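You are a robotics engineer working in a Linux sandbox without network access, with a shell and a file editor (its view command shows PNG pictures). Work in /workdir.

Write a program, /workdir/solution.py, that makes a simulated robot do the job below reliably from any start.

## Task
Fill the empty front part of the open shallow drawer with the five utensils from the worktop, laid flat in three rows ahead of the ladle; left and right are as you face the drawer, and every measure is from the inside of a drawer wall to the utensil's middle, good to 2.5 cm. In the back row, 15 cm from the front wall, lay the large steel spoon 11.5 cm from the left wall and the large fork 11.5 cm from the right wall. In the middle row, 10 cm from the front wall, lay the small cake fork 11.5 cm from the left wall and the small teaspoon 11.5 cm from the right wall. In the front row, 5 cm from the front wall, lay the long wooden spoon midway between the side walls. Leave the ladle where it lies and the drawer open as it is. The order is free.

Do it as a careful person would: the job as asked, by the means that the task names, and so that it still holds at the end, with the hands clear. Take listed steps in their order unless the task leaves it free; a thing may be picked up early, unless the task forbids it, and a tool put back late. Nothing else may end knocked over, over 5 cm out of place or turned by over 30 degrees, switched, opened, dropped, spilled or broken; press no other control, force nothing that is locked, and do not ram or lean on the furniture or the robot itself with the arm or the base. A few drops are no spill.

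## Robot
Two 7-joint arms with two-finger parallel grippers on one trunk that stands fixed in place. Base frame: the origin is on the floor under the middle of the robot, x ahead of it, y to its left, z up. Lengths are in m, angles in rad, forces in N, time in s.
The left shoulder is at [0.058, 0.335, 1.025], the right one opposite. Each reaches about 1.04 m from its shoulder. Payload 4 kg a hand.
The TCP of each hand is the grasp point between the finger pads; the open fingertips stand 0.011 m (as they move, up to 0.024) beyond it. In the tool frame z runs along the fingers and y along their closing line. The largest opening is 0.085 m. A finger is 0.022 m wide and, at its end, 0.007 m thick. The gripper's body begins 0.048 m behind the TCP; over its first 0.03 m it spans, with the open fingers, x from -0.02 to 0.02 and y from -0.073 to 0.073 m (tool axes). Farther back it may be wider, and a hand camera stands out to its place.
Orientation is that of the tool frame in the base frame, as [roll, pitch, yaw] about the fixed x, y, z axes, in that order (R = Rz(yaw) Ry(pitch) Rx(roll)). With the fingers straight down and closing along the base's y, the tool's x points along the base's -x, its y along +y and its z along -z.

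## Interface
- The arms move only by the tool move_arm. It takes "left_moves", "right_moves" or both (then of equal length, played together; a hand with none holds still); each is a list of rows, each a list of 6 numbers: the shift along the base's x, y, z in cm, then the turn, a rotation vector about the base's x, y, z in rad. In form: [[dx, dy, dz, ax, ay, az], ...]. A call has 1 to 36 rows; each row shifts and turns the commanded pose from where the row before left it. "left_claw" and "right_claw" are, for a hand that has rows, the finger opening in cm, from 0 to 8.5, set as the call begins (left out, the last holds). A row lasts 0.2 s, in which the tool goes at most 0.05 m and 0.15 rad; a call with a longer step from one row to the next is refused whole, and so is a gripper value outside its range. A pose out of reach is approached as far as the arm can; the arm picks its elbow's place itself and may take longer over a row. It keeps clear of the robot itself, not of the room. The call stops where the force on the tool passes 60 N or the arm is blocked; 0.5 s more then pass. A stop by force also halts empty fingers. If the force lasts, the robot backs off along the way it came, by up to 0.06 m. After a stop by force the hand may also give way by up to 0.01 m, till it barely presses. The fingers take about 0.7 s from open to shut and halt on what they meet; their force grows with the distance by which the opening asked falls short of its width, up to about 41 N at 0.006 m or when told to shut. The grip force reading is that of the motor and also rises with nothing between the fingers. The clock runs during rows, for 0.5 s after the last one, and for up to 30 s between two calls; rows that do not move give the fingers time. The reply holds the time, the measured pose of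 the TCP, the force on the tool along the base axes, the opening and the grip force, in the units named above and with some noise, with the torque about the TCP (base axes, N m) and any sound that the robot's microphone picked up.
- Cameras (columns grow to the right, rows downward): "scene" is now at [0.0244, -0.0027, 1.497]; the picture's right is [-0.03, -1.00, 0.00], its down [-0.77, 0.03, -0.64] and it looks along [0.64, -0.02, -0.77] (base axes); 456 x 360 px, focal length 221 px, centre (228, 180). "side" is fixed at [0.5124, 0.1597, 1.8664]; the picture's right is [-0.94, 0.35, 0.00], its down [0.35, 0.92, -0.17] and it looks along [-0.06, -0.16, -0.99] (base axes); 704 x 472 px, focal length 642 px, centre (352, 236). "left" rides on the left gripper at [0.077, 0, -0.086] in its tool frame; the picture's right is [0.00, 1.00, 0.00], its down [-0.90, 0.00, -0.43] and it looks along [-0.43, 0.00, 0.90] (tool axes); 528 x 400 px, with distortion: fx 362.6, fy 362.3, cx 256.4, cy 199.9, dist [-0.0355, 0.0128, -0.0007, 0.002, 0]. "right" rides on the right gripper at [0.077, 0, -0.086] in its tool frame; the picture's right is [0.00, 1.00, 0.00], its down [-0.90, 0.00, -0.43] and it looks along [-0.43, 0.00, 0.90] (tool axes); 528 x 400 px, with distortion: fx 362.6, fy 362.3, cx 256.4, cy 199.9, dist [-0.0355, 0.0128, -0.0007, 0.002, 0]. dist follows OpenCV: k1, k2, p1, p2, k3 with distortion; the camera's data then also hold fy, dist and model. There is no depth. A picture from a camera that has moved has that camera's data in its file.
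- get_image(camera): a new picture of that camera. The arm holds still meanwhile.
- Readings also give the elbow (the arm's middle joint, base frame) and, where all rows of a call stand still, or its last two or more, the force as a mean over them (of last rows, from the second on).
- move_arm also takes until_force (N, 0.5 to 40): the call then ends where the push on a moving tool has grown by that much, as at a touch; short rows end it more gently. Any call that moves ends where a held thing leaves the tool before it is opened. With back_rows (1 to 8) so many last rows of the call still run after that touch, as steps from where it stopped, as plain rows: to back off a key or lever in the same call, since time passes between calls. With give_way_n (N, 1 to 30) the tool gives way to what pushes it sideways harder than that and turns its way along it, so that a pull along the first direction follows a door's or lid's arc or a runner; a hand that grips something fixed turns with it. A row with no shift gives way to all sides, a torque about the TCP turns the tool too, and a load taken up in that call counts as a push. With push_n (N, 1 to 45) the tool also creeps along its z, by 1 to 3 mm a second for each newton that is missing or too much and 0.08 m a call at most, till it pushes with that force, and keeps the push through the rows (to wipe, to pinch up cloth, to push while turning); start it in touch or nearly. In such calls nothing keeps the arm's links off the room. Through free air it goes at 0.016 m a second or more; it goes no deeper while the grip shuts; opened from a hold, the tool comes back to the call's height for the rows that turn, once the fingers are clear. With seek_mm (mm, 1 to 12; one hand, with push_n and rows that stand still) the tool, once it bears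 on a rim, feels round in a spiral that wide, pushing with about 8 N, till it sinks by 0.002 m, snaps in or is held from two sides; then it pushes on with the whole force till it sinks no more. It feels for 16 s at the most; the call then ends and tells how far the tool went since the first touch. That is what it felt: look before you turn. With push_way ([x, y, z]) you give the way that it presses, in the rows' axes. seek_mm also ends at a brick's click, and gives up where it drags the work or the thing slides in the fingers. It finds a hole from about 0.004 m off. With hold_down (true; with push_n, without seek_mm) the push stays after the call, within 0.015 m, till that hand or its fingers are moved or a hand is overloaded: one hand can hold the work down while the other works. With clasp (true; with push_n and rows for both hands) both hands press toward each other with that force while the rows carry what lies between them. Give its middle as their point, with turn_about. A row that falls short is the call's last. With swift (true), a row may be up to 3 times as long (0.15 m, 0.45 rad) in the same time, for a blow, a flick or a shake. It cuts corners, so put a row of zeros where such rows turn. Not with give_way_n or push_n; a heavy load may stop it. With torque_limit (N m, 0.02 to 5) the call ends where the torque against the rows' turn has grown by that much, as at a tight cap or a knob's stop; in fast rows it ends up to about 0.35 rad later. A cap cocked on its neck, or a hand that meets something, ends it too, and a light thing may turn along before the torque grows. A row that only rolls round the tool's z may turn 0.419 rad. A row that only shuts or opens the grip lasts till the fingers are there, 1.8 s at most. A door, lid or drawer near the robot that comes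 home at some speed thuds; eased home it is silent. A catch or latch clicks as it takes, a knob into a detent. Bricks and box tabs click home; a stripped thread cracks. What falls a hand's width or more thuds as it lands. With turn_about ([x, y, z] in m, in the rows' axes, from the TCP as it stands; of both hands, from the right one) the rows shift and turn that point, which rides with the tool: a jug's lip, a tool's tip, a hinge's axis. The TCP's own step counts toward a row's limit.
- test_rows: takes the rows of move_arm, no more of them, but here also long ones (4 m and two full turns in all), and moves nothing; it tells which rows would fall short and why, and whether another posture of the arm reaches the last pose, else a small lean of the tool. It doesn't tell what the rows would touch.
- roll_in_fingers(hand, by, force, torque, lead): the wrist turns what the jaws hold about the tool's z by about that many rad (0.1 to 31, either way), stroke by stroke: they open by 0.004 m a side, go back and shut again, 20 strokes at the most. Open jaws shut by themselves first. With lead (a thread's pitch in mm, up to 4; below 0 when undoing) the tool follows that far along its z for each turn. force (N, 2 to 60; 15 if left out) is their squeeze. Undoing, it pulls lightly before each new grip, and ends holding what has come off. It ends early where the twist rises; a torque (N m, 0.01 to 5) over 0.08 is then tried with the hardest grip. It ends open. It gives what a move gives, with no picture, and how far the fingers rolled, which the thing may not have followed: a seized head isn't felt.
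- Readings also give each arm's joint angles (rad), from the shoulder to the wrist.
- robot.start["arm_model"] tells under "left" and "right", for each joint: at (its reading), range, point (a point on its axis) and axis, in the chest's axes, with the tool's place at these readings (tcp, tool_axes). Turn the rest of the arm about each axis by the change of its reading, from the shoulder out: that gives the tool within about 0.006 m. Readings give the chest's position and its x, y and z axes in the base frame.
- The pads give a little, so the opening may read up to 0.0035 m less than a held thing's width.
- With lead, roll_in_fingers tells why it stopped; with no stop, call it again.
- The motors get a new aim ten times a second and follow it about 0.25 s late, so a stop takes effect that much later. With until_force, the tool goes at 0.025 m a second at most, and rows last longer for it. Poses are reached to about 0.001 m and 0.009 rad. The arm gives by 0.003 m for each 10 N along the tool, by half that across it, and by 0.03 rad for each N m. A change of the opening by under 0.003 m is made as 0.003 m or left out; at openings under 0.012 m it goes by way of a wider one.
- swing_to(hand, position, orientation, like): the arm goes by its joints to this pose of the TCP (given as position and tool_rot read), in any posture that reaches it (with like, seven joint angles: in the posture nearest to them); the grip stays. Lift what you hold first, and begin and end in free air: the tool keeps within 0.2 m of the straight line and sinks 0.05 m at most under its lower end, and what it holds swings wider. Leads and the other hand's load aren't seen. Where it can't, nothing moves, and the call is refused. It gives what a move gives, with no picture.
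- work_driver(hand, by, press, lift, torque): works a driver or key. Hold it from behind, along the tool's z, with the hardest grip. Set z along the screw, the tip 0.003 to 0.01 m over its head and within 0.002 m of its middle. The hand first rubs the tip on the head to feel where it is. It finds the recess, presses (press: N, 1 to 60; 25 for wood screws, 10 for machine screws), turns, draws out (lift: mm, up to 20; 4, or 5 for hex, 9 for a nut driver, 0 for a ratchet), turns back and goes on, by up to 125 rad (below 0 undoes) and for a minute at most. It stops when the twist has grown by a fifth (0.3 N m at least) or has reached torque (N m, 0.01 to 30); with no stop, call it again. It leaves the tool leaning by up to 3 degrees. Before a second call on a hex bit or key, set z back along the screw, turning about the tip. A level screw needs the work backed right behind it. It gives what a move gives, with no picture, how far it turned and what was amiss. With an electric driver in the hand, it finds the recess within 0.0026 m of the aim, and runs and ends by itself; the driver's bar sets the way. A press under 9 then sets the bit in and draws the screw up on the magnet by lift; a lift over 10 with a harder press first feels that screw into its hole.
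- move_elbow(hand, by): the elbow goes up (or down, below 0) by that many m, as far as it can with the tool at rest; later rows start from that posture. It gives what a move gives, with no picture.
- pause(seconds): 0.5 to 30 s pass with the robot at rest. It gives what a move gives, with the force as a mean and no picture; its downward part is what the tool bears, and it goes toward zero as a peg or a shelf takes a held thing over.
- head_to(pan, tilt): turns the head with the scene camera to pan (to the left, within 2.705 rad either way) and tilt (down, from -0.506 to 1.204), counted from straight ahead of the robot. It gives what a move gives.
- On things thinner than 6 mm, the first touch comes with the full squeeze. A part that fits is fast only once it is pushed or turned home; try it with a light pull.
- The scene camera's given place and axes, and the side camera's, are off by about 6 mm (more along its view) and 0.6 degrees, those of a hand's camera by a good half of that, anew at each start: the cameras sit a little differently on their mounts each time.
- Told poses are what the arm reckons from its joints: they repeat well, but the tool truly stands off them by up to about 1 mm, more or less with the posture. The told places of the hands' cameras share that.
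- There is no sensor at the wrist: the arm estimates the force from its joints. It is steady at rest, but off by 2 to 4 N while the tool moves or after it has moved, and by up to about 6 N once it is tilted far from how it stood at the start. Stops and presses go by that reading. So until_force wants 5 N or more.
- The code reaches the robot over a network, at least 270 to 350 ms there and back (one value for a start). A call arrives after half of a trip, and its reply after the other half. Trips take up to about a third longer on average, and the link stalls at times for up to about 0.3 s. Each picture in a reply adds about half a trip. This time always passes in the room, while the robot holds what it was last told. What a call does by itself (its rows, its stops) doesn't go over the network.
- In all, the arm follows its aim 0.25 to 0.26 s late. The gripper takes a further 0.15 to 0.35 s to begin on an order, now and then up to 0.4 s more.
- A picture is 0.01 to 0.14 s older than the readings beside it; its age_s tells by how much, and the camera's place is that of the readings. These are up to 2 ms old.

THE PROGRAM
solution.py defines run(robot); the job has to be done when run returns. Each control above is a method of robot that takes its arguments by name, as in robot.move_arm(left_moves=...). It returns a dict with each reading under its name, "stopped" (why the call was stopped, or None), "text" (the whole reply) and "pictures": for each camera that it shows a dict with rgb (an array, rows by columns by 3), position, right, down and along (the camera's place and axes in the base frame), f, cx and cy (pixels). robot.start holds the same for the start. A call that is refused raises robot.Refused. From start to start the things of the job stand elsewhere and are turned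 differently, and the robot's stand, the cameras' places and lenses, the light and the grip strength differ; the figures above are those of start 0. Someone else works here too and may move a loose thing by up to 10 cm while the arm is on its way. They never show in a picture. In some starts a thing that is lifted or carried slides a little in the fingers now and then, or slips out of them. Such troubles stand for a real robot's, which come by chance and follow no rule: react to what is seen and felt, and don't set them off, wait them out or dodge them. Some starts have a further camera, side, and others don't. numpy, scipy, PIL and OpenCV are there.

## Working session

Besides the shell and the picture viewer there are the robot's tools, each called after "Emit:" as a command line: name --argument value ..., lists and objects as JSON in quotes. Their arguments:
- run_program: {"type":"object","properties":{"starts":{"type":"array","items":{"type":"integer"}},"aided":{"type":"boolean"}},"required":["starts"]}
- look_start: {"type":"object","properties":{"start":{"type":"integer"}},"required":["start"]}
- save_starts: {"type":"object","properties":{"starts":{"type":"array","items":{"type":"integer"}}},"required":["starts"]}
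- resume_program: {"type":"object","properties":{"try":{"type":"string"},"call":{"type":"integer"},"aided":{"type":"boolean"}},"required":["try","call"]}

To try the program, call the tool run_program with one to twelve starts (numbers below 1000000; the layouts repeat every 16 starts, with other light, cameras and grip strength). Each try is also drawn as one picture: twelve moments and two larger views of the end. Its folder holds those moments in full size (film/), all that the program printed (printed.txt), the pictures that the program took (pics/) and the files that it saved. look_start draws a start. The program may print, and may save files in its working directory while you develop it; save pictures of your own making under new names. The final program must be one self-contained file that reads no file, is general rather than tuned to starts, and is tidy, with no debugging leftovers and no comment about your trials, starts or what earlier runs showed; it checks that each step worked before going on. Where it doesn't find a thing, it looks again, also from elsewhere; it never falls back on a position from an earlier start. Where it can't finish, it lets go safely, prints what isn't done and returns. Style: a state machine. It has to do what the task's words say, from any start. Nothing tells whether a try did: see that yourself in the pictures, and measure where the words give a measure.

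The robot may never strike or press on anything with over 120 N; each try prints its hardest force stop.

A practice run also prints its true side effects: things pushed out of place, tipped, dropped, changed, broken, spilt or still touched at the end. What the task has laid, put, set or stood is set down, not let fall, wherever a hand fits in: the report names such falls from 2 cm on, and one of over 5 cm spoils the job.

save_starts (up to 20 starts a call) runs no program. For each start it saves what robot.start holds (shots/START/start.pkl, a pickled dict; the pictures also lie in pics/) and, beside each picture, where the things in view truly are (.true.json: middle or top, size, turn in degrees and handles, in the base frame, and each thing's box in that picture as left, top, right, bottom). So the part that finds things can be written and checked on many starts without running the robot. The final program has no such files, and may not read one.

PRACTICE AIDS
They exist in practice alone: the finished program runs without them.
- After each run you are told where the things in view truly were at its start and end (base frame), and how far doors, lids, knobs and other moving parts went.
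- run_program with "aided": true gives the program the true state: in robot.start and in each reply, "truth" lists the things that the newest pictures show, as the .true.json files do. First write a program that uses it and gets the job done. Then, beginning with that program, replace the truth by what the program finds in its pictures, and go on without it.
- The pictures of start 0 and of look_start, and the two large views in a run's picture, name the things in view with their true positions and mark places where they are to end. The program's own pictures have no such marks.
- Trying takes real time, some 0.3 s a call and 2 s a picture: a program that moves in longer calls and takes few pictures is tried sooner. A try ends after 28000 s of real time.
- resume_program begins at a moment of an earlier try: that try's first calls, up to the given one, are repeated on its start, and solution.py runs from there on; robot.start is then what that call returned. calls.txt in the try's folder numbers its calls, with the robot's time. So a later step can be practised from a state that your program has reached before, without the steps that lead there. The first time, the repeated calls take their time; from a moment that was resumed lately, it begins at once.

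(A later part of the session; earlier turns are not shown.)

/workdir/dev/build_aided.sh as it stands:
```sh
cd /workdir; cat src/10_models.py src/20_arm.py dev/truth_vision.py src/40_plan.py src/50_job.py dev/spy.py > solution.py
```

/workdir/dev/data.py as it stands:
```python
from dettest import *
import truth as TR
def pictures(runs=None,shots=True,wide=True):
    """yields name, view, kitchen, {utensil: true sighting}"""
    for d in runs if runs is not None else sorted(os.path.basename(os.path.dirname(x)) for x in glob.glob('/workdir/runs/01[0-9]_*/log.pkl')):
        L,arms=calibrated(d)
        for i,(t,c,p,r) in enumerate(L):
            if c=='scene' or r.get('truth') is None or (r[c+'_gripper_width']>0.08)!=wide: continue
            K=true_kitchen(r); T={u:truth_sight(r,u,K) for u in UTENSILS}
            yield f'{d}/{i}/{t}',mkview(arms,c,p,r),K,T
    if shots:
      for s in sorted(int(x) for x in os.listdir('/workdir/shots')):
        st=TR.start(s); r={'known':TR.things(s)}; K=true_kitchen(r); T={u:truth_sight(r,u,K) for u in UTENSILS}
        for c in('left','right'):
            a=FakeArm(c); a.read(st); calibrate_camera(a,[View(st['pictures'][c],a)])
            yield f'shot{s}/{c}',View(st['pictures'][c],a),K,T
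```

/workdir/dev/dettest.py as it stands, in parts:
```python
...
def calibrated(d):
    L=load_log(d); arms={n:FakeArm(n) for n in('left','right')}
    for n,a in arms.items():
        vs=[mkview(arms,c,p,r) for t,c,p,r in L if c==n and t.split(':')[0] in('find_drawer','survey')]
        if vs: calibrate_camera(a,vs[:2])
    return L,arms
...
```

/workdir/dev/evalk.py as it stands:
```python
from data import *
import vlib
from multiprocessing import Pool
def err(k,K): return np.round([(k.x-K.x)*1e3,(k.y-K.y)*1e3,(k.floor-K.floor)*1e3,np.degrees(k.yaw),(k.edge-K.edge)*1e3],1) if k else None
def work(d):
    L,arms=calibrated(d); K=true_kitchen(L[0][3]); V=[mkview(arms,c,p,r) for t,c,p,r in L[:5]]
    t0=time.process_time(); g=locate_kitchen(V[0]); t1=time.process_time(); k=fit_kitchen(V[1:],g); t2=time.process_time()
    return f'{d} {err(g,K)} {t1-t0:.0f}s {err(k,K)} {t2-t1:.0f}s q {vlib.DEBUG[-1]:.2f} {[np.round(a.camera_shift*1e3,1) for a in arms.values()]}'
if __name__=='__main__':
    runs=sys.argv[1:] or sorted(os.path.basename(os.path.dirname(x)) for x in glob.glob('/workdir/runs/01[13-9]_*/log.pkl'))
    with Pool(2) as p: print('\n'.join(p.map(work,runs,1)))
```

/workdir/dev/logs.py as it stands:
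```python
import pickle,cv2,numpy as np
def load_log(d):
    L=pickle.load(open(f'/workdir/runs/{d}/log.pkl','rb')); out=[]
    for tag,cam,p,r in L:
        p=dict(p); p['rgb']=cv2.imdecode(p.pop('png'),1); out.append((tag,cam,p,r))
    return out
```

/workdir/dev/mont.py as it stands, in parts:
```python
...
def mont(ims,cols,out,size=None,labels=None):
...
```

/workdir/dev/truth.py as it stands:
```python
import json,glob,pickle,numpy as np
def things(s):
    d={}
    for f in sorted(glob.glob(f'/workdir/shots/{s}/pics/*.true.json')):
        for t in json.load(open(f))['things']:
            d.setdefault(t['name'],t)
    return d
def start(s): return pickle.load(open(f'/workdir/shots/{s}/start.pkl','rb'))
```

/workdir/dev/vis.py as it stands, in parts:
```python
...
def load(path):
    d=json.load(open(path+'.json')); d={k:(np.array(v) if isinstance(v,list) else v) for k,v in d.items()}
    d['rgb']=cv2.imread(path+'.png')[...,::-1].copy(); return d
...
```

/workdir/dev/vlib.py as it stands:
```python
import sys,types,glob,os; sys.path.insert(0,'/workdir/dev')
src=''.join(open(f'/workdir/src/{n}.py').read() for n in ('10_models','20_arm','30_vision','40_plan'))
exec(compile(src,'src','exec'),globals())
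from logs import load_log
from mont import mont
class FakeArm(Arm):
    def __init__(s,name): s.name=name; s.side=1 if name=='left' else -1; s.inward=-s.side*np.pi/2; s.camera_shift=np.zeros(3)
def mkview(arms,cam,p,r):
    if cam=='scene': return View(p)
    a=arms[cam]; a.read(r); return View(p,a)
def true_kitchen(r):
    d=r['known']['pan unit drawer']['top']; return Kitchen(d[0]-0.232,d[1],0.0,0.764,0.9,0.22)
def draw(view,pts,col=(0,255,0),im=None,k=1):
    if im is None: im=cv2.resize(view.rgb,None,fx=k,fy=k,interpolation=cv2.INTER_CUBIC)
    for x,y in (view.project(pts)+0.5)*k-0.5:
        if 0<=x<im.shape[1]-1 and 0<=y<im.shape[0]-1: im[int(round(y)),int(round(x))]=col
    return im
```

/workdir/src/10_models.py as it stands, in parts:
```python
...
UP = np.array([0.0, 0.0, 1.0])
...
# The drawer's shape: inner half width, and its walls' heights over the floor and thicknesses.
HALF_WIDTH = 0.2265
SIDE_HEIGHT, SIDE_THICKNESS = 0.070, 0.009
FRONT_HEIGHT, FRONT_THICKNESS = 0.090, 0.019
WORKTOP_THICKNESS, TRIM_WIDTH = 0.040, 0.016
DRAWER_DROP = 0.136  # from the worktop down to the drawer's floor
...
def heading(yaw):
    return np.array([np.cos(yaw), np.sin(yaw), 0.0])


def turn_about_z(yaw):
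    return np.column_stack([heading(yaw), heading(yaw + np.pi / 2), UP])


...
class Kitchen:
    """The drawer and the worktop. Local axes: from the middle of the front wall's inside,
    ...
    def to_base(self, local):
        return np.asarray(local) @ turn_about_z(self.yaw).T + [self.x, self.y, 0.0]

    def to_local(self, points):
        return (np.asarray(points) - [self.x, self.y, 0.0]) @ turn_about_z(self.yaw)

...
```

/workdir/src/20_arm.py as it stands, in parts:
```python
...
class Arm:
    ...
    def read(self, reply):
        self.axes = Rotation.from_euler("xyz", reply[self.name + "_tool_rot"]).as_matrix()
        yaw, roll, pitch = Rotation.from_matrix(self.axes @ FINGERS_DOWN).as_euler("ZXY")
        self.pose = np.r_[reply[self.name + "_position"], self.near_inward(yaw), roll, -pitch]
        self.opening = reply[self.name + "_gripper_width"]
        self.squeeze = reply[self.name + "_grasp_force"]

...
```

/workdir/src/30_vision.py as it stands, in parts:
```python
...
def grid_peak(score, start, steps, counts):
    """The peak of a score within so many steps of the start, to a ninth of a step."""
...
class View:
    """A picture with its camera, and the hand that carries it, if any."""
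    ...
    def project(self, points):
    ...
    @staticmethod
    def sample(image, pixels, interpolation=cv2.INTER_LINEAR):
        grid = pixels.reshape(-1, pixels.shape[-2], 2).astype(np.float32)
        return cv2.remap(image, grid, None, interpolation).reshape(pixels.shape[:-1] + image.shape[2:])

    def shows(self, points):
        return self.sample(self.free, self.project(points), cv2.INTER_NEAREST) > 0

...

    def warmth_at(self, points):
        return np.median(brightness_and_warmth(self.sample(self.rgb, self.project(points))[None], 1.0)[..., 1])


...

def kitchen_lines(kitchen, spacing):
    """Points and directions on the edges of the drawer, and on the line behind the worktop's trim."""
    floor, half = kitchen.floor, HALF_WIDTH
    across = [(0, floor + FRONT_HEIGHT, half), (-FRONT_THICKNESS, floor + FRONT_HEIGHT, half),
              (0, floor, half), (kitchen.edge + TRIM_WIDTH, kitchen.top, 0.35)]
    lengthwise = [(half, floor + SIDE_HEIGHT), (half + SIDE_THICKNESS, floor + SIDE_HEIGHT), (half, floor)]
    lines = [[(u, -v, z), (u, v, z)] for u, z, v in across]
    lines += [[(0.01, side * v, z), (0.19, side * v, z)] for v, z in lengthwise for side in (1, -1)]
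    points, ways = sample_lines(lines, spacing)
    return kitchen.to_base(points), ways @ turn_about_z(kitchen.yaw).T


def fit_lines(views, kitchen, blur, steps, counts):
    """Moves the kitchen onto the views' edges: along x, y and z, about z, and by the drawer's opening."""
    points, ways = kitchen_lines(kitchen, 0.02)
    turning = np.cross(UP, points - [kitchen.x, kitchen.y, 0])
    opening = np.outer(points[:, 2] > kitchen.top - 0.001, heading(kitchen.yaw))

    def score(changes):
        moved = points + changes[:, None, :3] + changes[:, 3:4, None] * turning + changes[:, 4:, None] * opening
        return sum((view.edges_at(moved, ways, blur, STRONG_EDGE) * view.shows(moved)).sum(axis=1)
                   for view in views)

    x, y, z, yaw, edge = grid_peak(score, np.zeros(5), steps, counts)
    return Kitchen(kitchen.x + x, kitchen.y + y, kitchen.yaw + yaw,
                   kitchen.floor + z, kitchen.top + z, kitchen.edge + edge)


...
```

View /workdir/dev/a.png

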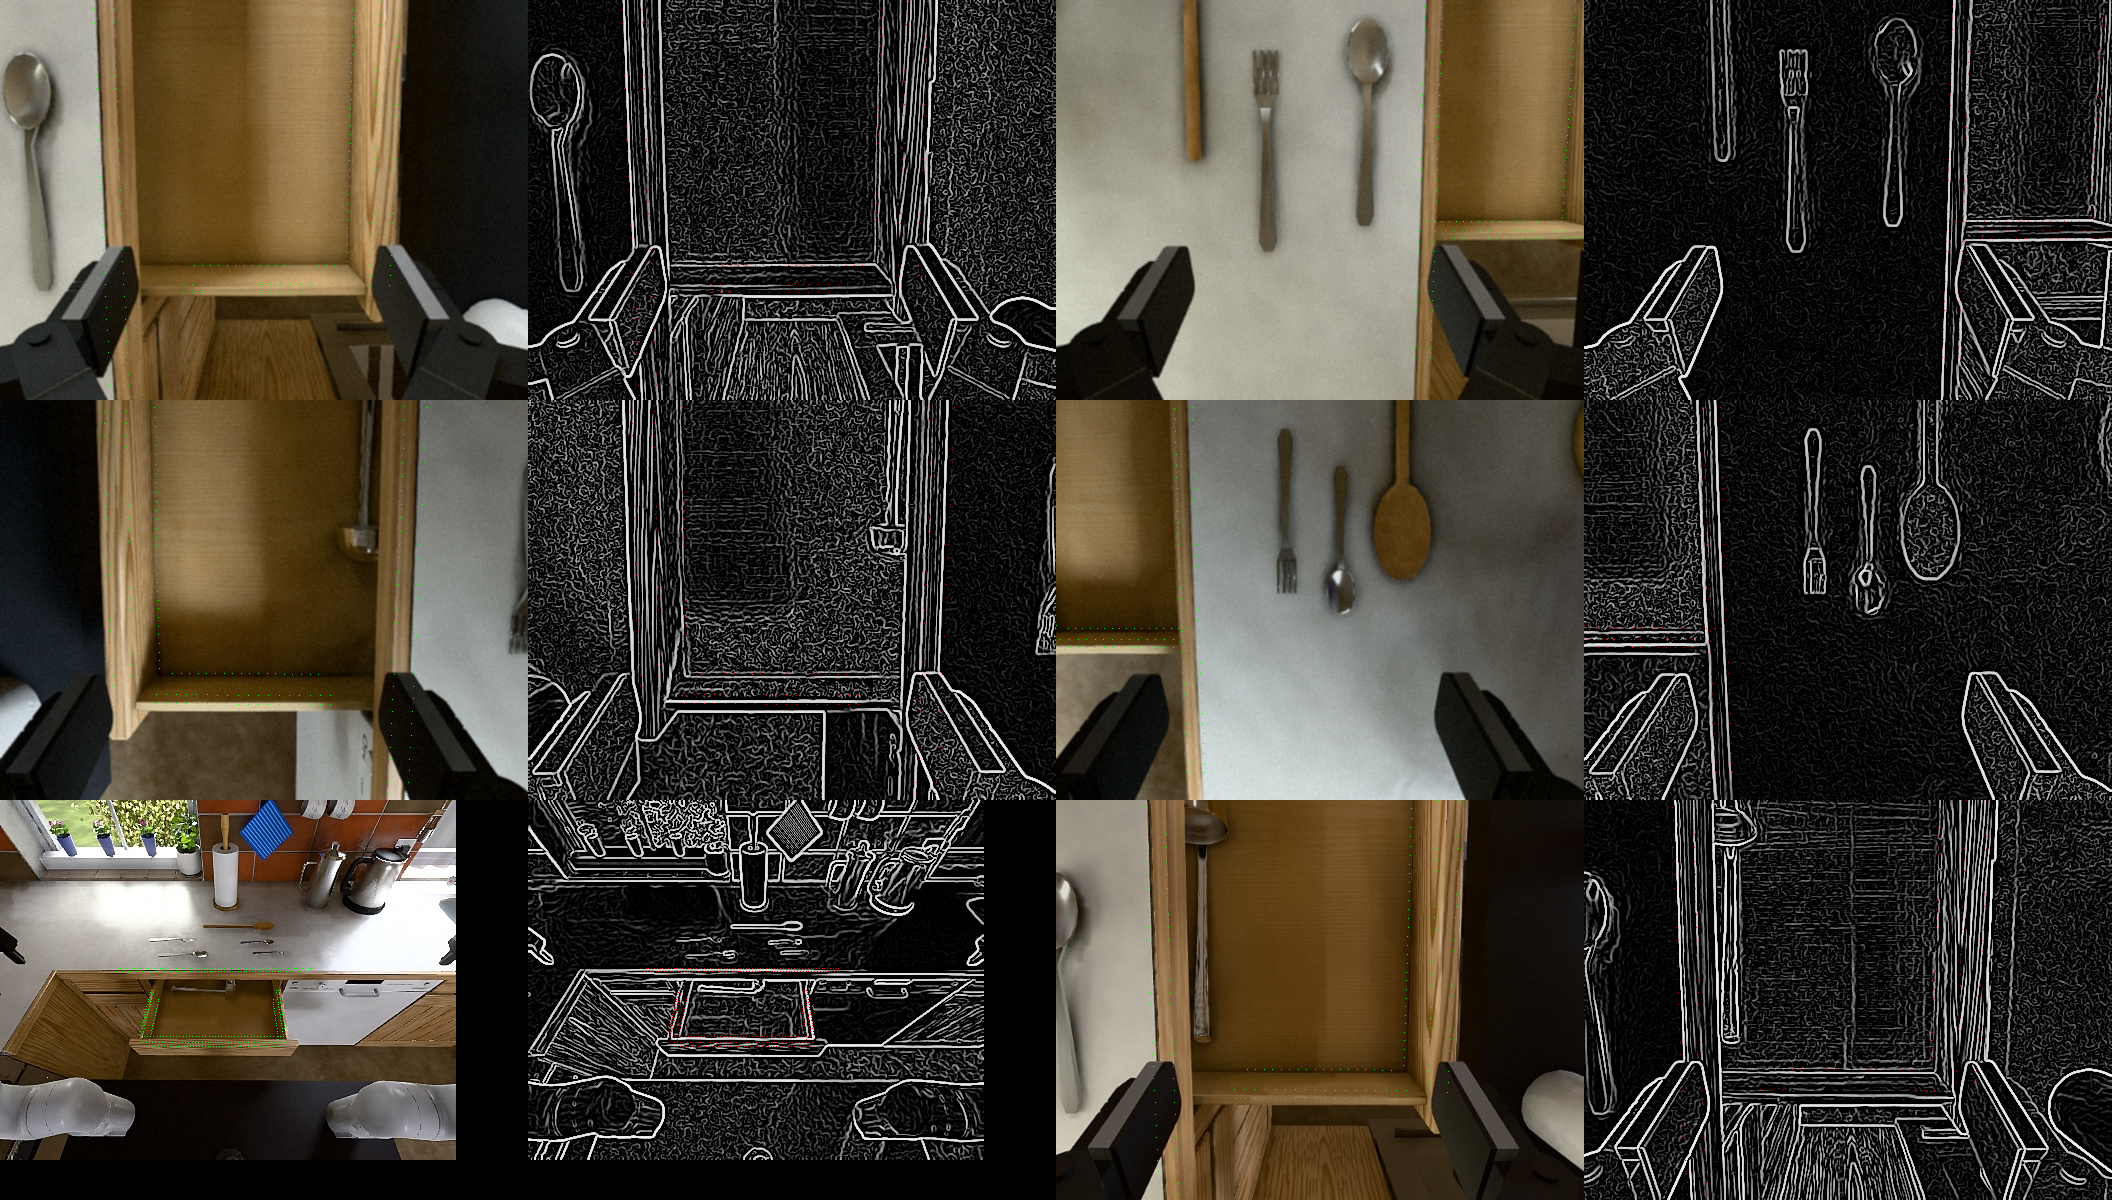

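```bash
cd /workdir/dev; sed -i 's/^A=np.arange.*/A=-0.05+np.arange(160)*0.0005; Z=0.745+np.arange(280)*0.0005; A2=A+0.24; Z3=Z+0.045/' section.py; python3 section.py | sed 's/np.float64//g'
```

```text
0 [((-30.5), (-19.0), (0.22)), ((-44.5), (-14.0), (0.23)), ((-50.0), (-12.5), (0.19)), ((-37.0), (-9.5), (0.2)), ((-41.5), (-3.0), (0.23)), ((-3.5), (-2.5), (0.25)), ((-29.5), (8.0), (0.2)), ((-46.0), (11.5), (0.27)), ((-50.0), (25.0), (0.3)), ((3.5), (25.0), (0.21)), ((-25.5), (26.0), (0.21)), ((-13.5), (32.5), (0.26)), ((-21.0), (38.0), (0.21)), ((-37.5), (41.0), (0.24)), ((-30.5), (41.0), (0.23)), ((-43.0), (43.0), (0.31)), ((4.0), (47.0), (0.17)), ((-35.5), (48.0), (0.24)), ((-25.0), (51.0), (0.22)), ((-38.0), (55.5), (0.3)), ((11.5), (55.5), (0.18)), ((-14.5), (56.5), (0.23)), ((-20.5), (58.0), (0.22)), ((-4.0), (62.5), (0.27)), ((16.0), (71.0), (0.18)), ((8.0), (72.5), (0.16)), ((-20.0), (74.5), (0.24)), ((17.5), (76.5), (0.18)), ((9.5), (80.5), (0.17)), ((19.5), (84.5), (0.18)), ((-15.0), (86.5), (0.25)), ((-3.0), (88.0), (0.28)), ((-24.5), (88.5), (0.48)), ((10.5), (88.5), (0.17)), ((21.5), (92.0), (0.18)), ((-7.5), (93.5), (0.25)), ((-11.5), (94.5), (0.25)), ((24.5), (103.5), (0.18)), ((11.0), (107.5), (0.19)), ((-9.0), (110.5), (0.25)), ((5.5), (110.5), (0.24)), ((27.5), (114.5), (0.17)), ((-5.0), (116.5), (0.25)), ((3.0), (119.5), (0.23)), ((15.0), (119.5), (0.2)), ((-12.0), (120.0), (0.28)), ((7.5), (120.0), (0.24)), ((-2.0), (120.5), (0.26))]
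1 [((235.0), (-19.0), (0.22)), ((268.5), (-4.5), (0.21)), ((255.0), (-2.5), (0.15)), ((226.0), (4.5), (0.32)), ((252.5), (6.0), (0.15)), ((258.0), (21.0), (0.19)), ((254.0), (30.5), (0.19)), ((239.0), (53.5), (0.26)), ((237.5), (76.5), (0.43)), ((227.5), (77.5), (0.36)), ((228.0), (97.0), (0.28)), ((223.0), (105.0), (0.25)), ((209.0), (117.0), (0.18)), ((192.5), (120.5), (0.13)), ((214.5), (120.5), (0.26))]
2 [((200.0), (27.5), (0.14)), ((198.5), (36.0), (0.14)), ((267.5), (53.0), (0.15)), ((202.5), (57.5), (0.15)), ((211.0), (64.5), (0.16)), ((204.5), (66.5), (0.15)), ((215.0), (76.5), (0.16)), ((225.5), (77.5), (0.2)), ((207.0), (80.0), (0.17)), ((220.0), (93.5), (0.29)), ((208.5), (96.0), (0.17)), ((203.0), (96.5), (0.16)), ((217.0), (102.0), (0.24)), ((206.0), (104.5), (0.16)), ((227.5), (117.0), (0.24)), ((212.0), (118.0), (0.31)), ((216.5), (132.5), (0.31)), ((233.5), (135.0), (0.43)), ((218.0), (138.5), (0.32)), ((199.5), (154.0), (0.16)), ((225.5), (155.5), (0.29)), ((196.5), (162.5), (0.18)), ((222.0), (163.5), (0.24))]
```

View /workdir/dev/a.png

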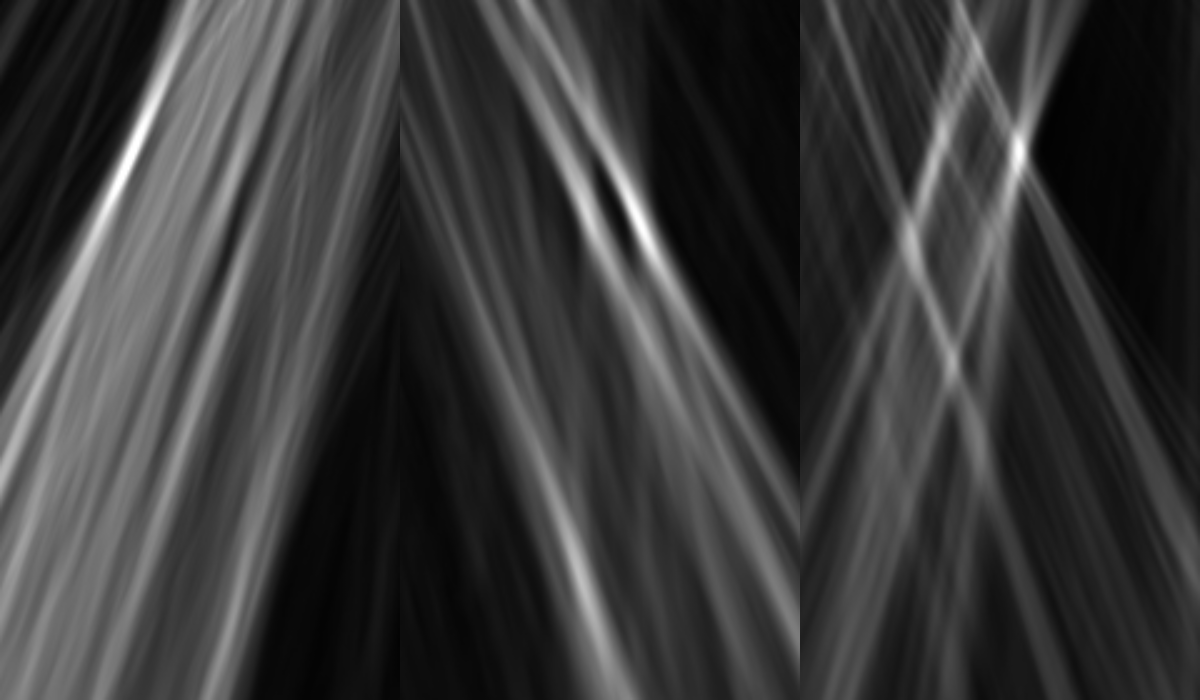

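```bash
cd /workdir && python3 - <<'EOF'
p='src/10_models.py'; s=open(p).read()
s=s.replace("HALF_WIDTH = 0.2265","HALF_WIDTH = 0.2275").replace("0.070, 0.009","0.077, 0.010").replace("0.090, 0.019","0.088, 0.0215").replace("0.040, 0.016","0.042, 0.016")
open(p,'w').write(s)
p='src/30_vision.py'; s=open(p).read()
s=s.replace('''              (0, floor, half), (kitchen.edge + TRIM_WIDTH, kitchen.top, 0.35)]''','''              (0, floor, half), (kitchen.edge + TRIM_WIDTH, kitchen.top, 0.35),
              (kitchen.edge, kitchen.top, 0.35), (kitchen.edge + 0.002, kitchen.top - WORKTOP_THICKNESS, 0.35)]''')
s=s.replace("points[:, 2] > kitchen.top - 0.001","kitchen.to_local(points)[:, 0] > kitchen.edge - 0.001")
open(p,'w').write(s)
p='dev/vlib.py'; s=open(p).read(); s=s.replace("Kitchen(d[0]-0.232,d[1],0.0,0.764,0.9,0.22)","Kitchen(d[0]-0.235,d[1],0.0,0.764,0.9,0.2205)"); open(p,'w').write(s)
EOF
cd dev; OMP_NUM_THREADS=1 python3 evalk.py | cut -c1-110
```

```text
011_start11 [-33.   28.4  40.9   0.2  10.6] 3s None 3s q 0.26 [array([0., 0., 0.]), array([0., 0., 0.])]
013_start16 [ 3.7 -7.1 -1.3  0.6 -0.5] 3s [ 6.9 -1.2 -1.1 -0.  -5.6] 3s q 0.55 [array([  1.8,  -0.7, -13.2]), 
013_start18 [-33.    2.6  30.2  -0.1  13.9] 3s [-20.1   0.1   1.1  -0.3  22.7] 3s q 0.56 [array([ 5. , -1.7, -
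013_start19 [-14.1 -10.6   6.2  -0.5  -0.5] 3s [-2.1 -3.3  0.   0.4  1.9] 3s q 0.54 [array([-3.4,  0.3, -3.3])
013_start21 [-29.1 -14.1  24.9   0.2   8.4] 3s [-1.9 -1.2 -0.4  0.1  1.6] 3s q 0.67 [array([ 3.2,  2.5, -2.7])
013_start22 [  8.7   1.9 -17.8   0.2   3.9] 3s [-0.6  0.7 -0.2 -0.1  1.6] 3s q 0.61 [array([-2. ,  4.5,  1. ])
013_start23 [ 7.  -5.7  6.7 -0.4 -2.7] 3s [ 0.1  1.3 -0.2  0.2  1.5] 3s q 0.62 [array([-1.4, -1.9,  0.5]), arr
013_start24 [ 0.9  4.9 -5.3  0.1  2.8] 3s [-2.2 -3.  -0.2 -0.2  2.2] 3s q 0.48 [array([-4.7,  0.1,  0.4]), arr
013_start28 [-24.7  20.8  48.4  -0.6   1.7] 3s [ 8.4  6.  20.7 -0.1 -0.2] 3s q 0.48 [array([-4.2,  1.9,  2.9])
013_start29 [-46.3   8.6  48.9   0.2   3.9] 3s [-20.8   0.3   6.7   0.    5.7] 3s q 0.48 [array([-1.5,  1.5,  
013_start30 [-24.7 -16.8 -19.6  -0.2  33.9] 3s [-21.4  -0.6   0.   -0.   22.4] 3s q 0.56 [array([ 1.4, -1.2, -
```

```bash
cd /workdir && python3 - <<'EOF'
p='src/30_vision.py'; s=open(p).read()
a=s.index('def kitchen_lines')
s=s[:a]+'''def kitchen_lines(kitchen):
    """Points on the rims of the drawer and the worktop, and for each the way to its paler side."""
    front, side = kitchen.floor + FRONT_HEIGHT, kitchen.floor + SIDE_HEIGHT
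    across = [(0, front, -1), (-FRONT_THICKNESS, front, 1), (kitchen.edge + TRIM_WIDTH, kitchen.top, 1),
              (kitchen.edge, kitchen.top, 1), (kitchen.edge + 0.002, kitchen.top - WORKTOP_THICKNESS, 1)]
    marks = [(u, v, z, way, 0, 0) for u, z, way in across for v in np.linspace(-0.22, 0.22, 16)]
    marks += [(u, sign * v, side, 0, sign * way, 0) for u in np.linspace(0.02, 0.18, 12) for sign in (1, -1)
              for v, way in ((HALF_WIDTH, 1), (HALF_WIDTH + SIDE_THICKNESS, -1))]
    points, ways = np.hsplit(np.array(marks), 2)
    return kitchen.to_base(points), ways @ turn_about_z(kitchen.yaw).T


def fit_lines(views, kitchen, width, steps, counts):
    """Moves the kitchen onto the views' rims: along x, y and z, about z, and by the drawer's opening.

    Returns the kitchen and, from 0 to 1, how plainly its rims show in contrasts over this width.
    """
    points, ways = kitchen_lines(kitchen)
    turning = np.cross(UP, points - [kitchen.x, kitchen.y, 0])
    opening = np.outer(kitchen.to_local(points)[:, 0] > kitchen.edge - 0.001, heading(kitchen.yaw))

    def score(changes):
        moved = points + changes[:, None, :3] + changes[:, 3:4, None] * turning + changes[:, 4:, None] * opening
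        return sum(view.paling(moved - ways * width / 2, moved + ways * width / 2).sum(axis=1) for view in views)

    x, y, z, yaw, edge = change = grid_peak(score, np.zeros(5), steps, counts)
    quality = score(change[None])[0] / max(sum(view.shows(points).sum() for view in views), 1)
    return Kitchen(kitchen.x + x, kitchen.y + y, kitchen.yaw + yaw,
                   kitchen.floor + z, kitchen.top + z, kitchen.edge + edge), quality


def locate_kitchen(view):
    """Roughly where the open drawer is, anywhere within the arms' reach."""
    middle_of_reach = Kitchen(0.32, 0.0, 0.0, 0.78, 0.78 + DRAWER_DROP, 0.22)
    rough, _ = fit_lines([view], middle_of_reach, 0.014, [0.01, 0.008, 0.015, 0.05, 0.0], [20, 30, 4, 3, 0])
    return fit_lines([view], rough, 0.008, [0.005, 0.003, 0.008, 0.015, 0.01], [3, 2, 2, 1, 2])[0]


def fit_kitchen(views, guess):
    """The kitchen as the hand cameras see it, or None if they don't bear the guess out."""
    rough, _ = fit_lines(views, guess, 0.009, [0.005, 0.005, 0.008, 0.02, 0.008], [8, 5, 5, 1, 2])
    kitchen, quality = fit_lines(views, rough, 0.004, [0.0015, 0.0015, 0.002, 0.005, 0.002], [2, 2, 3, 2, 2])
    DEBUG.append(quality)
    return kitchen if quality > 0.1 else None
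DEBUG=[]
'''
s=s.replace('''    def warmth_at(''','''    def paling(self, first, second):
        """From -1 to 1, how much paler the second points are; wood is dark in the blue channel."""
        blue = np.log(cv2.GaussianBlur(self.rgb[..., 2].astype(np.float32), (0, 0), 0.8) + 12)
        blue[self.free == 0] = np.nan
        pair = [self.sample(blue, self.project(points), borderValue=np.nan) for points in (first, second)]
        return np.nan_to_num(np.tanh((pair[1] - pair[0]) / 0.6))

    def warmth_at(''')
s=s.replace('''    def sample(image, pixels, interpolation=cv2.INTER_LINEAR):''','''    def sample(image, pixels, interpolation=cv2.INTER_LINEAR, borderValue=0):''').replace("cv2.remap(image, grid, None, interpolation)","cv2.remap(image, grid, None, interpolation, borderValue=borderValue)")
open(p,'w').write(s)
EOF
cd dev; OMP_NUM_THREADS=1 python3 evalk.py | cut -c1-90
```

```text
011_start11 [ 2.   2.4  9.2  0.7 -0.5] 3s [ 12.7   1.3 -35.   -0.1  10.8] 2s q 0.25 [array
013_start16 [ 2.6 -8.6  1.8  0.5 -2.7] 2s [-1.5 -1.  -1.3 -0.   3.1] 2s q 0.70 [array([  1
013_start18 [ 20.9   1.3 -36.2  -0.2  10.6] 3s [ 1.1 -0.   0.4 -0.4  1.7] 2s q 0.66 [array
013_start19 [-13.6 -11.8   6.8   0.   -1.6] 3s [-1.3 -3.4  1.2  0.4  1.5] 2s q 0.66 [array
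013_start21 [ 12.6  -3.6 -16.4  -0.6  -2.7] 2s [-2.4 -2.  -1.1 -0.1  2.8] 2s q 0.81 [array
013_start22 [ 8.1 -2.   0.1 -0.7 -4.9] 2s [-0.8  0.4  0.6 -0.2  2.4] 2s q 0.73 [array([-2.
013_start23 [ 7.6 -6.2  6.9 -0.6 -3.8] 2s [-1.2  0.3 -0.4  0.3  3.1] 2s q 0.76 [array([-1.
013_start24 [  4.8 -10.8 -21.3  -0.   13.9] 2s [-1.1 -1.8  0.4 -0.3  0.8] 2s q 0.68 [array
013_start28 [11.4  0.7 -0.9 -0.4  0.6] 2s [-1.4  0.1 -0.2 -0.1  3.1] 2s q 0.74 [array([-4.
013_start29 [-2.4 -5.9 -1.9 -0.5 -2.7] 2s [-1.6  0.3  2.6 -0.1  1.3] 2s q 0.69 [array([-1.
013_start30 [-11.3  -9.1  17.6  -1.   -6.1] 3s [ 17.2  -1.4   1.3  -0.2 -15.8] 3s q 0.63 [
```

```bash
cd /workdir/dev; cat > showk.py <<'EOF'
from data import *
d=sys.argv[1]; L,arms=calibrated(d); K=true_kitchen(L[0][3]); V=[mkview(arms,c,p,r) for t,c,p,r in L[:5]]
for k in (K,replace(K,x=K.x+0.018,edge=K.edge-0.018)):
    P,W=kitchen_lines(k)
    for w in (0.009,0.004):
        print(w,[np.round([v.paling(P-W*w/2,P+W*w/2)[i*16:i*16+16].sum() for i in range(2)],1).tolist() for v in V[1:]])
mont([draw(v,kitchen_lines(K)[0]) for v in V[1:]]+[np.clip(v.rgb[...,2]*2.,0,255).astype(np.uint8) for v in V[1:]],4,'a.png',size=(396,300))
EOF
python3 showk.py 013_start30
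```

```text
0.009 [[2.4000000953674316, 6.900000095367432], [0.0, 0.0], [2.200000047683716, 6.800000190734863], [0.0, 0.0]]
0.004 [[2.4000000953674316, 7.0], [0.0, 0.0], [1.5, 6.900000095367432], [0.0, 0.0]]
0.009 [[7.5, 1.600000023841858], [0.0, 0.0], [7.5, 0.20000000298023224], [0.0, 0.0]]
0.004 [[6.099999904632568, 3.0], [0.0, 0.0], [5.900000095367432, 0.8999999761581421], [0.0, 0.0]]
```

View /workdir/dev/a.png

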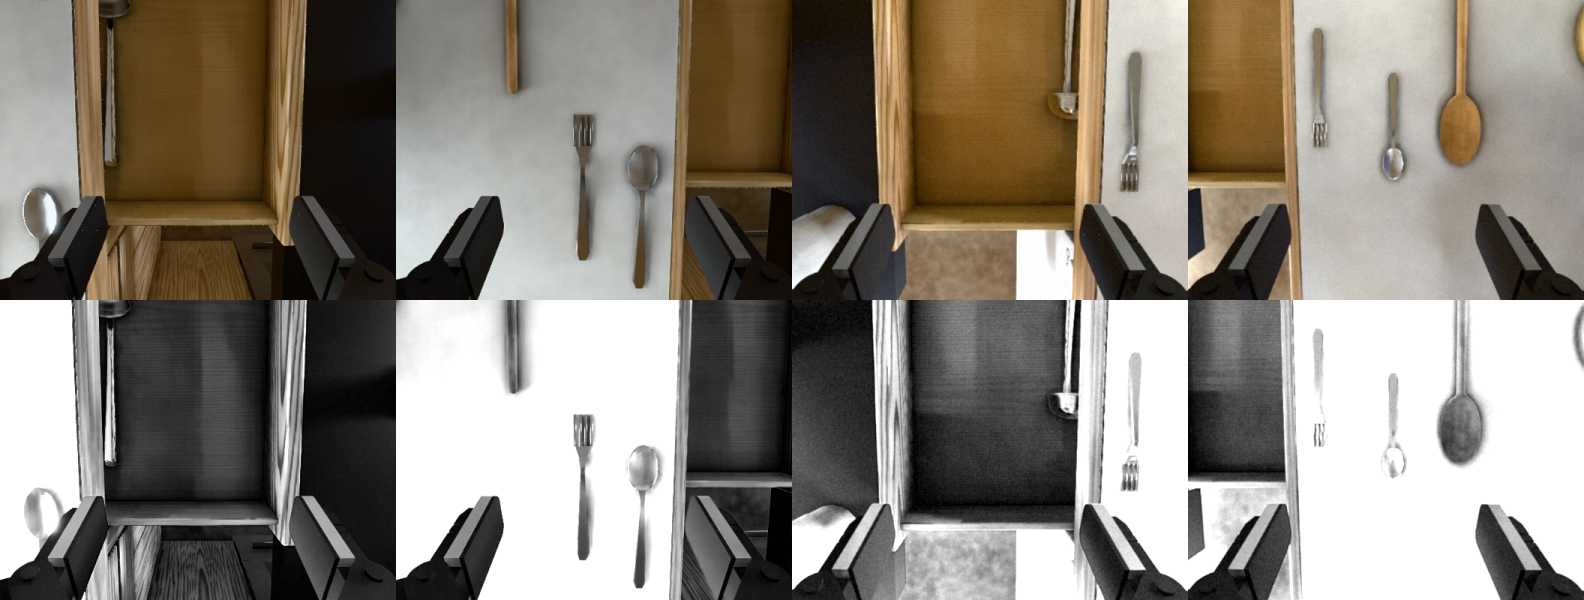

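```bash
cd /workdir && python3 - <<'EOF'
p='src/30_vision.py'; s=open(p).read()
a=s.index('    across = [(0, front, -1)'); b=s.index('    points, ways = np.hsplit')
s=s[:a]+'''    across = [(0, kitchen.floor, -1), (0, front, -1), (-FRONT_THICKNESS, front, 1),
              (kitchen.edge + TRIM_WIDTH, kitchen.top, 1), (kitchen.edge, kitchen.top, 1),
              (kitchen.edge + 0.002, kitchen.top - WORKTOP_THICKNESS, 1)]
    lengthwise = [(HALF_WIDTH, kitchen.floor, 1), (HALF_WIDTH, side, 1), (HALF_WIDTH + SIDE_THICKNESS, side, -1)]
    marks = [(u, v, z, way, 0, 0) for u, z, way in across for v in np.linspace(-0.22, 0.22, 16)]
    marks += [(u, sign * v, z, 0, sign * way, 0) for v, z, way in lengthwise
              for u in np.linspace(0.02, 0.18, 10) for sign in (1, -1)]
'''+s[b:]
open(p,'w').write(s)
EOF
cd dev; OMP_NUM_THREADS=1 python3 evalk.py | cut -c1-90; cat > evalscene.py <<'EOF'
from data import *
for s in sorted(int(x) for x in os.listdir('/workdir/shots')):
    st=TR.start(s); K=true_kitchen({'known':TR.things(s)}); k=locate_kitchen(View(st['pictures']['scene']))
    print(s,np.round([(k.x-K.x)*1e3,(k.y-K.y)*1e3,(k.floor-K.floor)*1e3,np.degrees(k.yaw),(k.edge-K.edge)*1e3]).astype(int),end='; ')
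EOF
python3 evalscene.py
```

```text
011_start11 [ -9.1  -8.6  40.4   0.5 -13.8] 4s [ 2.8  9.3  6.  -0.7 -4.3] 4s q 0.34 [array
013_start16 [ 1.4 -8.6  1.8  0.3 -1.6] 3s [-1.2 -1.2 -0.7  0.   2.6] 3s q 0.67 [array([  1
013_start18 [ 7.6 13.1 -1.6  0.  -2.7] 3s [ 0.9 -0.1  0.7 -0.4  1.9] 3s q 0.62 [array([ 5.
013_start19 [-13.6 -12.4   6.8   0.1  -1.6] 3s [-1.6 -3.6  1.9  0.4  1.7] 3s q 0.61 [array
013_start21 [ 12.6  -3.6 -17.4  -0.6  -2.7] 3s [-2.3 -1.7 -1.7 -0.1  2.8] 3s q 0.72 [array
013_start22 [-1.3 -3.8 -1.8  0.5  3.9] 3s [-0.8  0.8  0.7 -0.2  2.4] 3s q 0.67 [array([-2.
013_start23 [ 7.6 -5.7  6.  -0.8 -2.7] 3s [-0.6  1.2 -0.2  0.3  2.4] 3s q 0.71 [array([-1.
013_start24 [-4.7 -0.2  4.   0.1  3.9] 3s [-1.6 -1.   1.8 -0.3  1.5] 3s q 0.60 [array([-4.
013_start28 [10.3  1.1  0.8 -0.5  0.6] 3s [-1.1  0.8 -0.1 -0.2  2.8] 3s q 0.70 [array([-4.
013_start29 [-2.4 -5.6 -2.6 -0.2 -1.6] 3s [-1.6  0.7  3.2 -0.1  1.1] 3s q 0.63 [array([-1.
013_start30 [-11.3  -8.6  17.6  -1.   -6.1] 3s [-0.6 -1.3  1.8 -0.   1.7] 3s q 0.62 [array
0 [15 -2 -2  0 -2]; 1 [14 -2  5 -1 -2]; 2 [ -7  -4  42   0 -11]; 3 [4 6 8 0 1]; 4 [ 9  3  2  0 -2]; 5 [ 3 -8 18  0 -4]; 6 [ 6 -1  2  0 -1]; 7 [ 2 -1 11 -1 -1]; 8 [-8  4  6  0 -4]; 9 [ 1 -6 -2  0 -2]; 10 [18 -5  4  1  2]; 11 [ 3  2  9  0 -1]; 12 [ 8  0 -4  0 -1]; 13 [ 4 -2 -1  0  1]; 14 [-1 -2  7  0 -1]; 15 [ 6 -1 -7 -1 -2]; 100 [ -9 -17  41   1 -11]; 101 [14 -2  3 -1 -3]; 102 [ -2 -11  15   0  -5]; 103 [ 7  9 -3  0 -4]; 104 [11  6  1  0 -3]; 105 [5 9 3 0 3]; 106 [ 4 -6  4  0 -3]; 107 [ 2  3  6  1 -2]; 108 [-2 -6 -1  0  2]; 109 [ 1  6 -2 -1 -2]; 110 [ 3  4  3  0 -4]; 111 [14  2  3  0 -2]; 112 [-2  6 21 -1 -5]; 113 [ 0  1 13  0 -3]; 114 [-8 -5 -4  0 -3]; 115 [ 3 14  0 -1 -3]; 
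```

```bash
cd /workdir && python3 -c "
import pickle,glob,numpy as np
for d in sorted(glob.glob('runs/*/log.pkl')):
    try:
        L=pickle.load(open(d,'rb')); k=L[-1][3]['known']
        print(d[5:-8],[(n[:4],k[n].get('tilt')) for n in ('spoon','fork','cake fork','teaspoon','wooden spoon')])
    except Exception as e: pass
L=pickle.load(open('runs/011_start11/log.pkl','rb'))
print(L[-1][3]['known']['spoon']); print([ (i,l[3]['known']['spoon']['tilt']) for i,l in enumerate(L) if 'spoon' in l[3]['known']][::3])
"; cat runs/011_start11/printed.txt | cut -c1-120
```

```text
009_start1 [('spoo', 0), ('fork', 0), ('cake', 0), ('teas', 0), ('wood', 0)]
009_start9 [('spoo', 0), ('fork', 0), ('cake', 0), ('teas', 0), ('wood', 13)]
010_start1 [('spoo', 0), ('fork', 0), ('cake', 0), ('teas', 0), ('wood', 0)]
010_start10 [('spoo', 0), ('fork', 0), ('cake', 0), ('teas', 0), ('wood', 0)]
010_start11 [('spoo', 177), ('fork', 0), ('cake', 3), ('teas', 0), ('wood', 0)]
010_start4 [('spoo', 0), ('fork', 0), ('cake', 0), ('teas', 0), ('wood', 0)]
011_start11 [('spoo', 177), ('fork', 0), ('cake', 0), ('teas', 0), ('wood', 13)]
013_start16 [('spoo', 0), ('fork', 0), ('cake', 0), ('teas', 0), ('wood', 13)]
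013_start18 [('spoo', 0), ('fork', 0), ('cake', 0), ('teas', 0), ('wood', 13)]
013_start19 [('spoo', 0), ('fork', 0), ('cake', 0), ('teas', 0), ('wood', 0)]
013_start21 [('spoo', 0), ('fork', 0), ('cake', 135), ('teas', 0), ('wood', 0)]
013_start22 [('spoo', 0), ('fork', 0), ('cake', 0), ('teas', 0), ('wood', 13)]
013_start23 [('spoo', 0), ('fork', 0), ('cake', 0), ('teas', 0), ('wood', 0)]
013_start24 [('spoo', 0), ('fork', 0), ('cake', 0), ('teas', 0), ('wood', 0)]
013_start28 [('spoo', 0), ('fork', 0), ('cake', 0), ('teas', 0), ('wood', 0)]
013_start29 [('spoo', 0), ('fork', 0), ('cake', 0), ('teas', 0), ('wood', 0)]
013_start30 [('spoo', 0), ('fork', 0), ('cake', 0), ('teas', 0), ('wood', 0)]
{'name': 'spoon', 'centre': [0.409, 0.111, 0.768], 'size': [0.191, 0.038, 0.01], 'yaw': -90.0, 'tilt': 177, 'foot_top_z': [0.757, 0.778]}
[(0, 177), (3, 177), (6, 177), (9, 177), (12, 177), (15, 177), (18, 177), (21, 177), (24, 177), (27, 177), (30, 177), (33, 177), (36, 177), (39, 177), (42, 177), (45, 177), (48, 177), (51, 177), (54, 177), (57, 177)]
slide spoon [-180.    0.    0.] [-0.06  0.  ] got [-0.059 -0.001  0.   ] -61.0 -61.0 177 [0.493, 0.001, 0.764]
slide fork [180.   0.   0.] [-0.03  0.03] got [-0.029  0.028  0.   ] -90.0 -90.0 0 [0.494, 0.001, 0.764]
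slide teaspoon [90.  0.  0.] [-0.015  0.015] got [-0.014  0.014  0.   ] -90.0 -90.0 0 [0.495, 0.001, 0.764]
slide wooden spoon [-180.    0.    0.] [0.03 0.  ] got [0.022 0.001 0.   ] -90.0 -95.0 13 [0.496, 0.001, 0.764]
All five utensils are laid.
```

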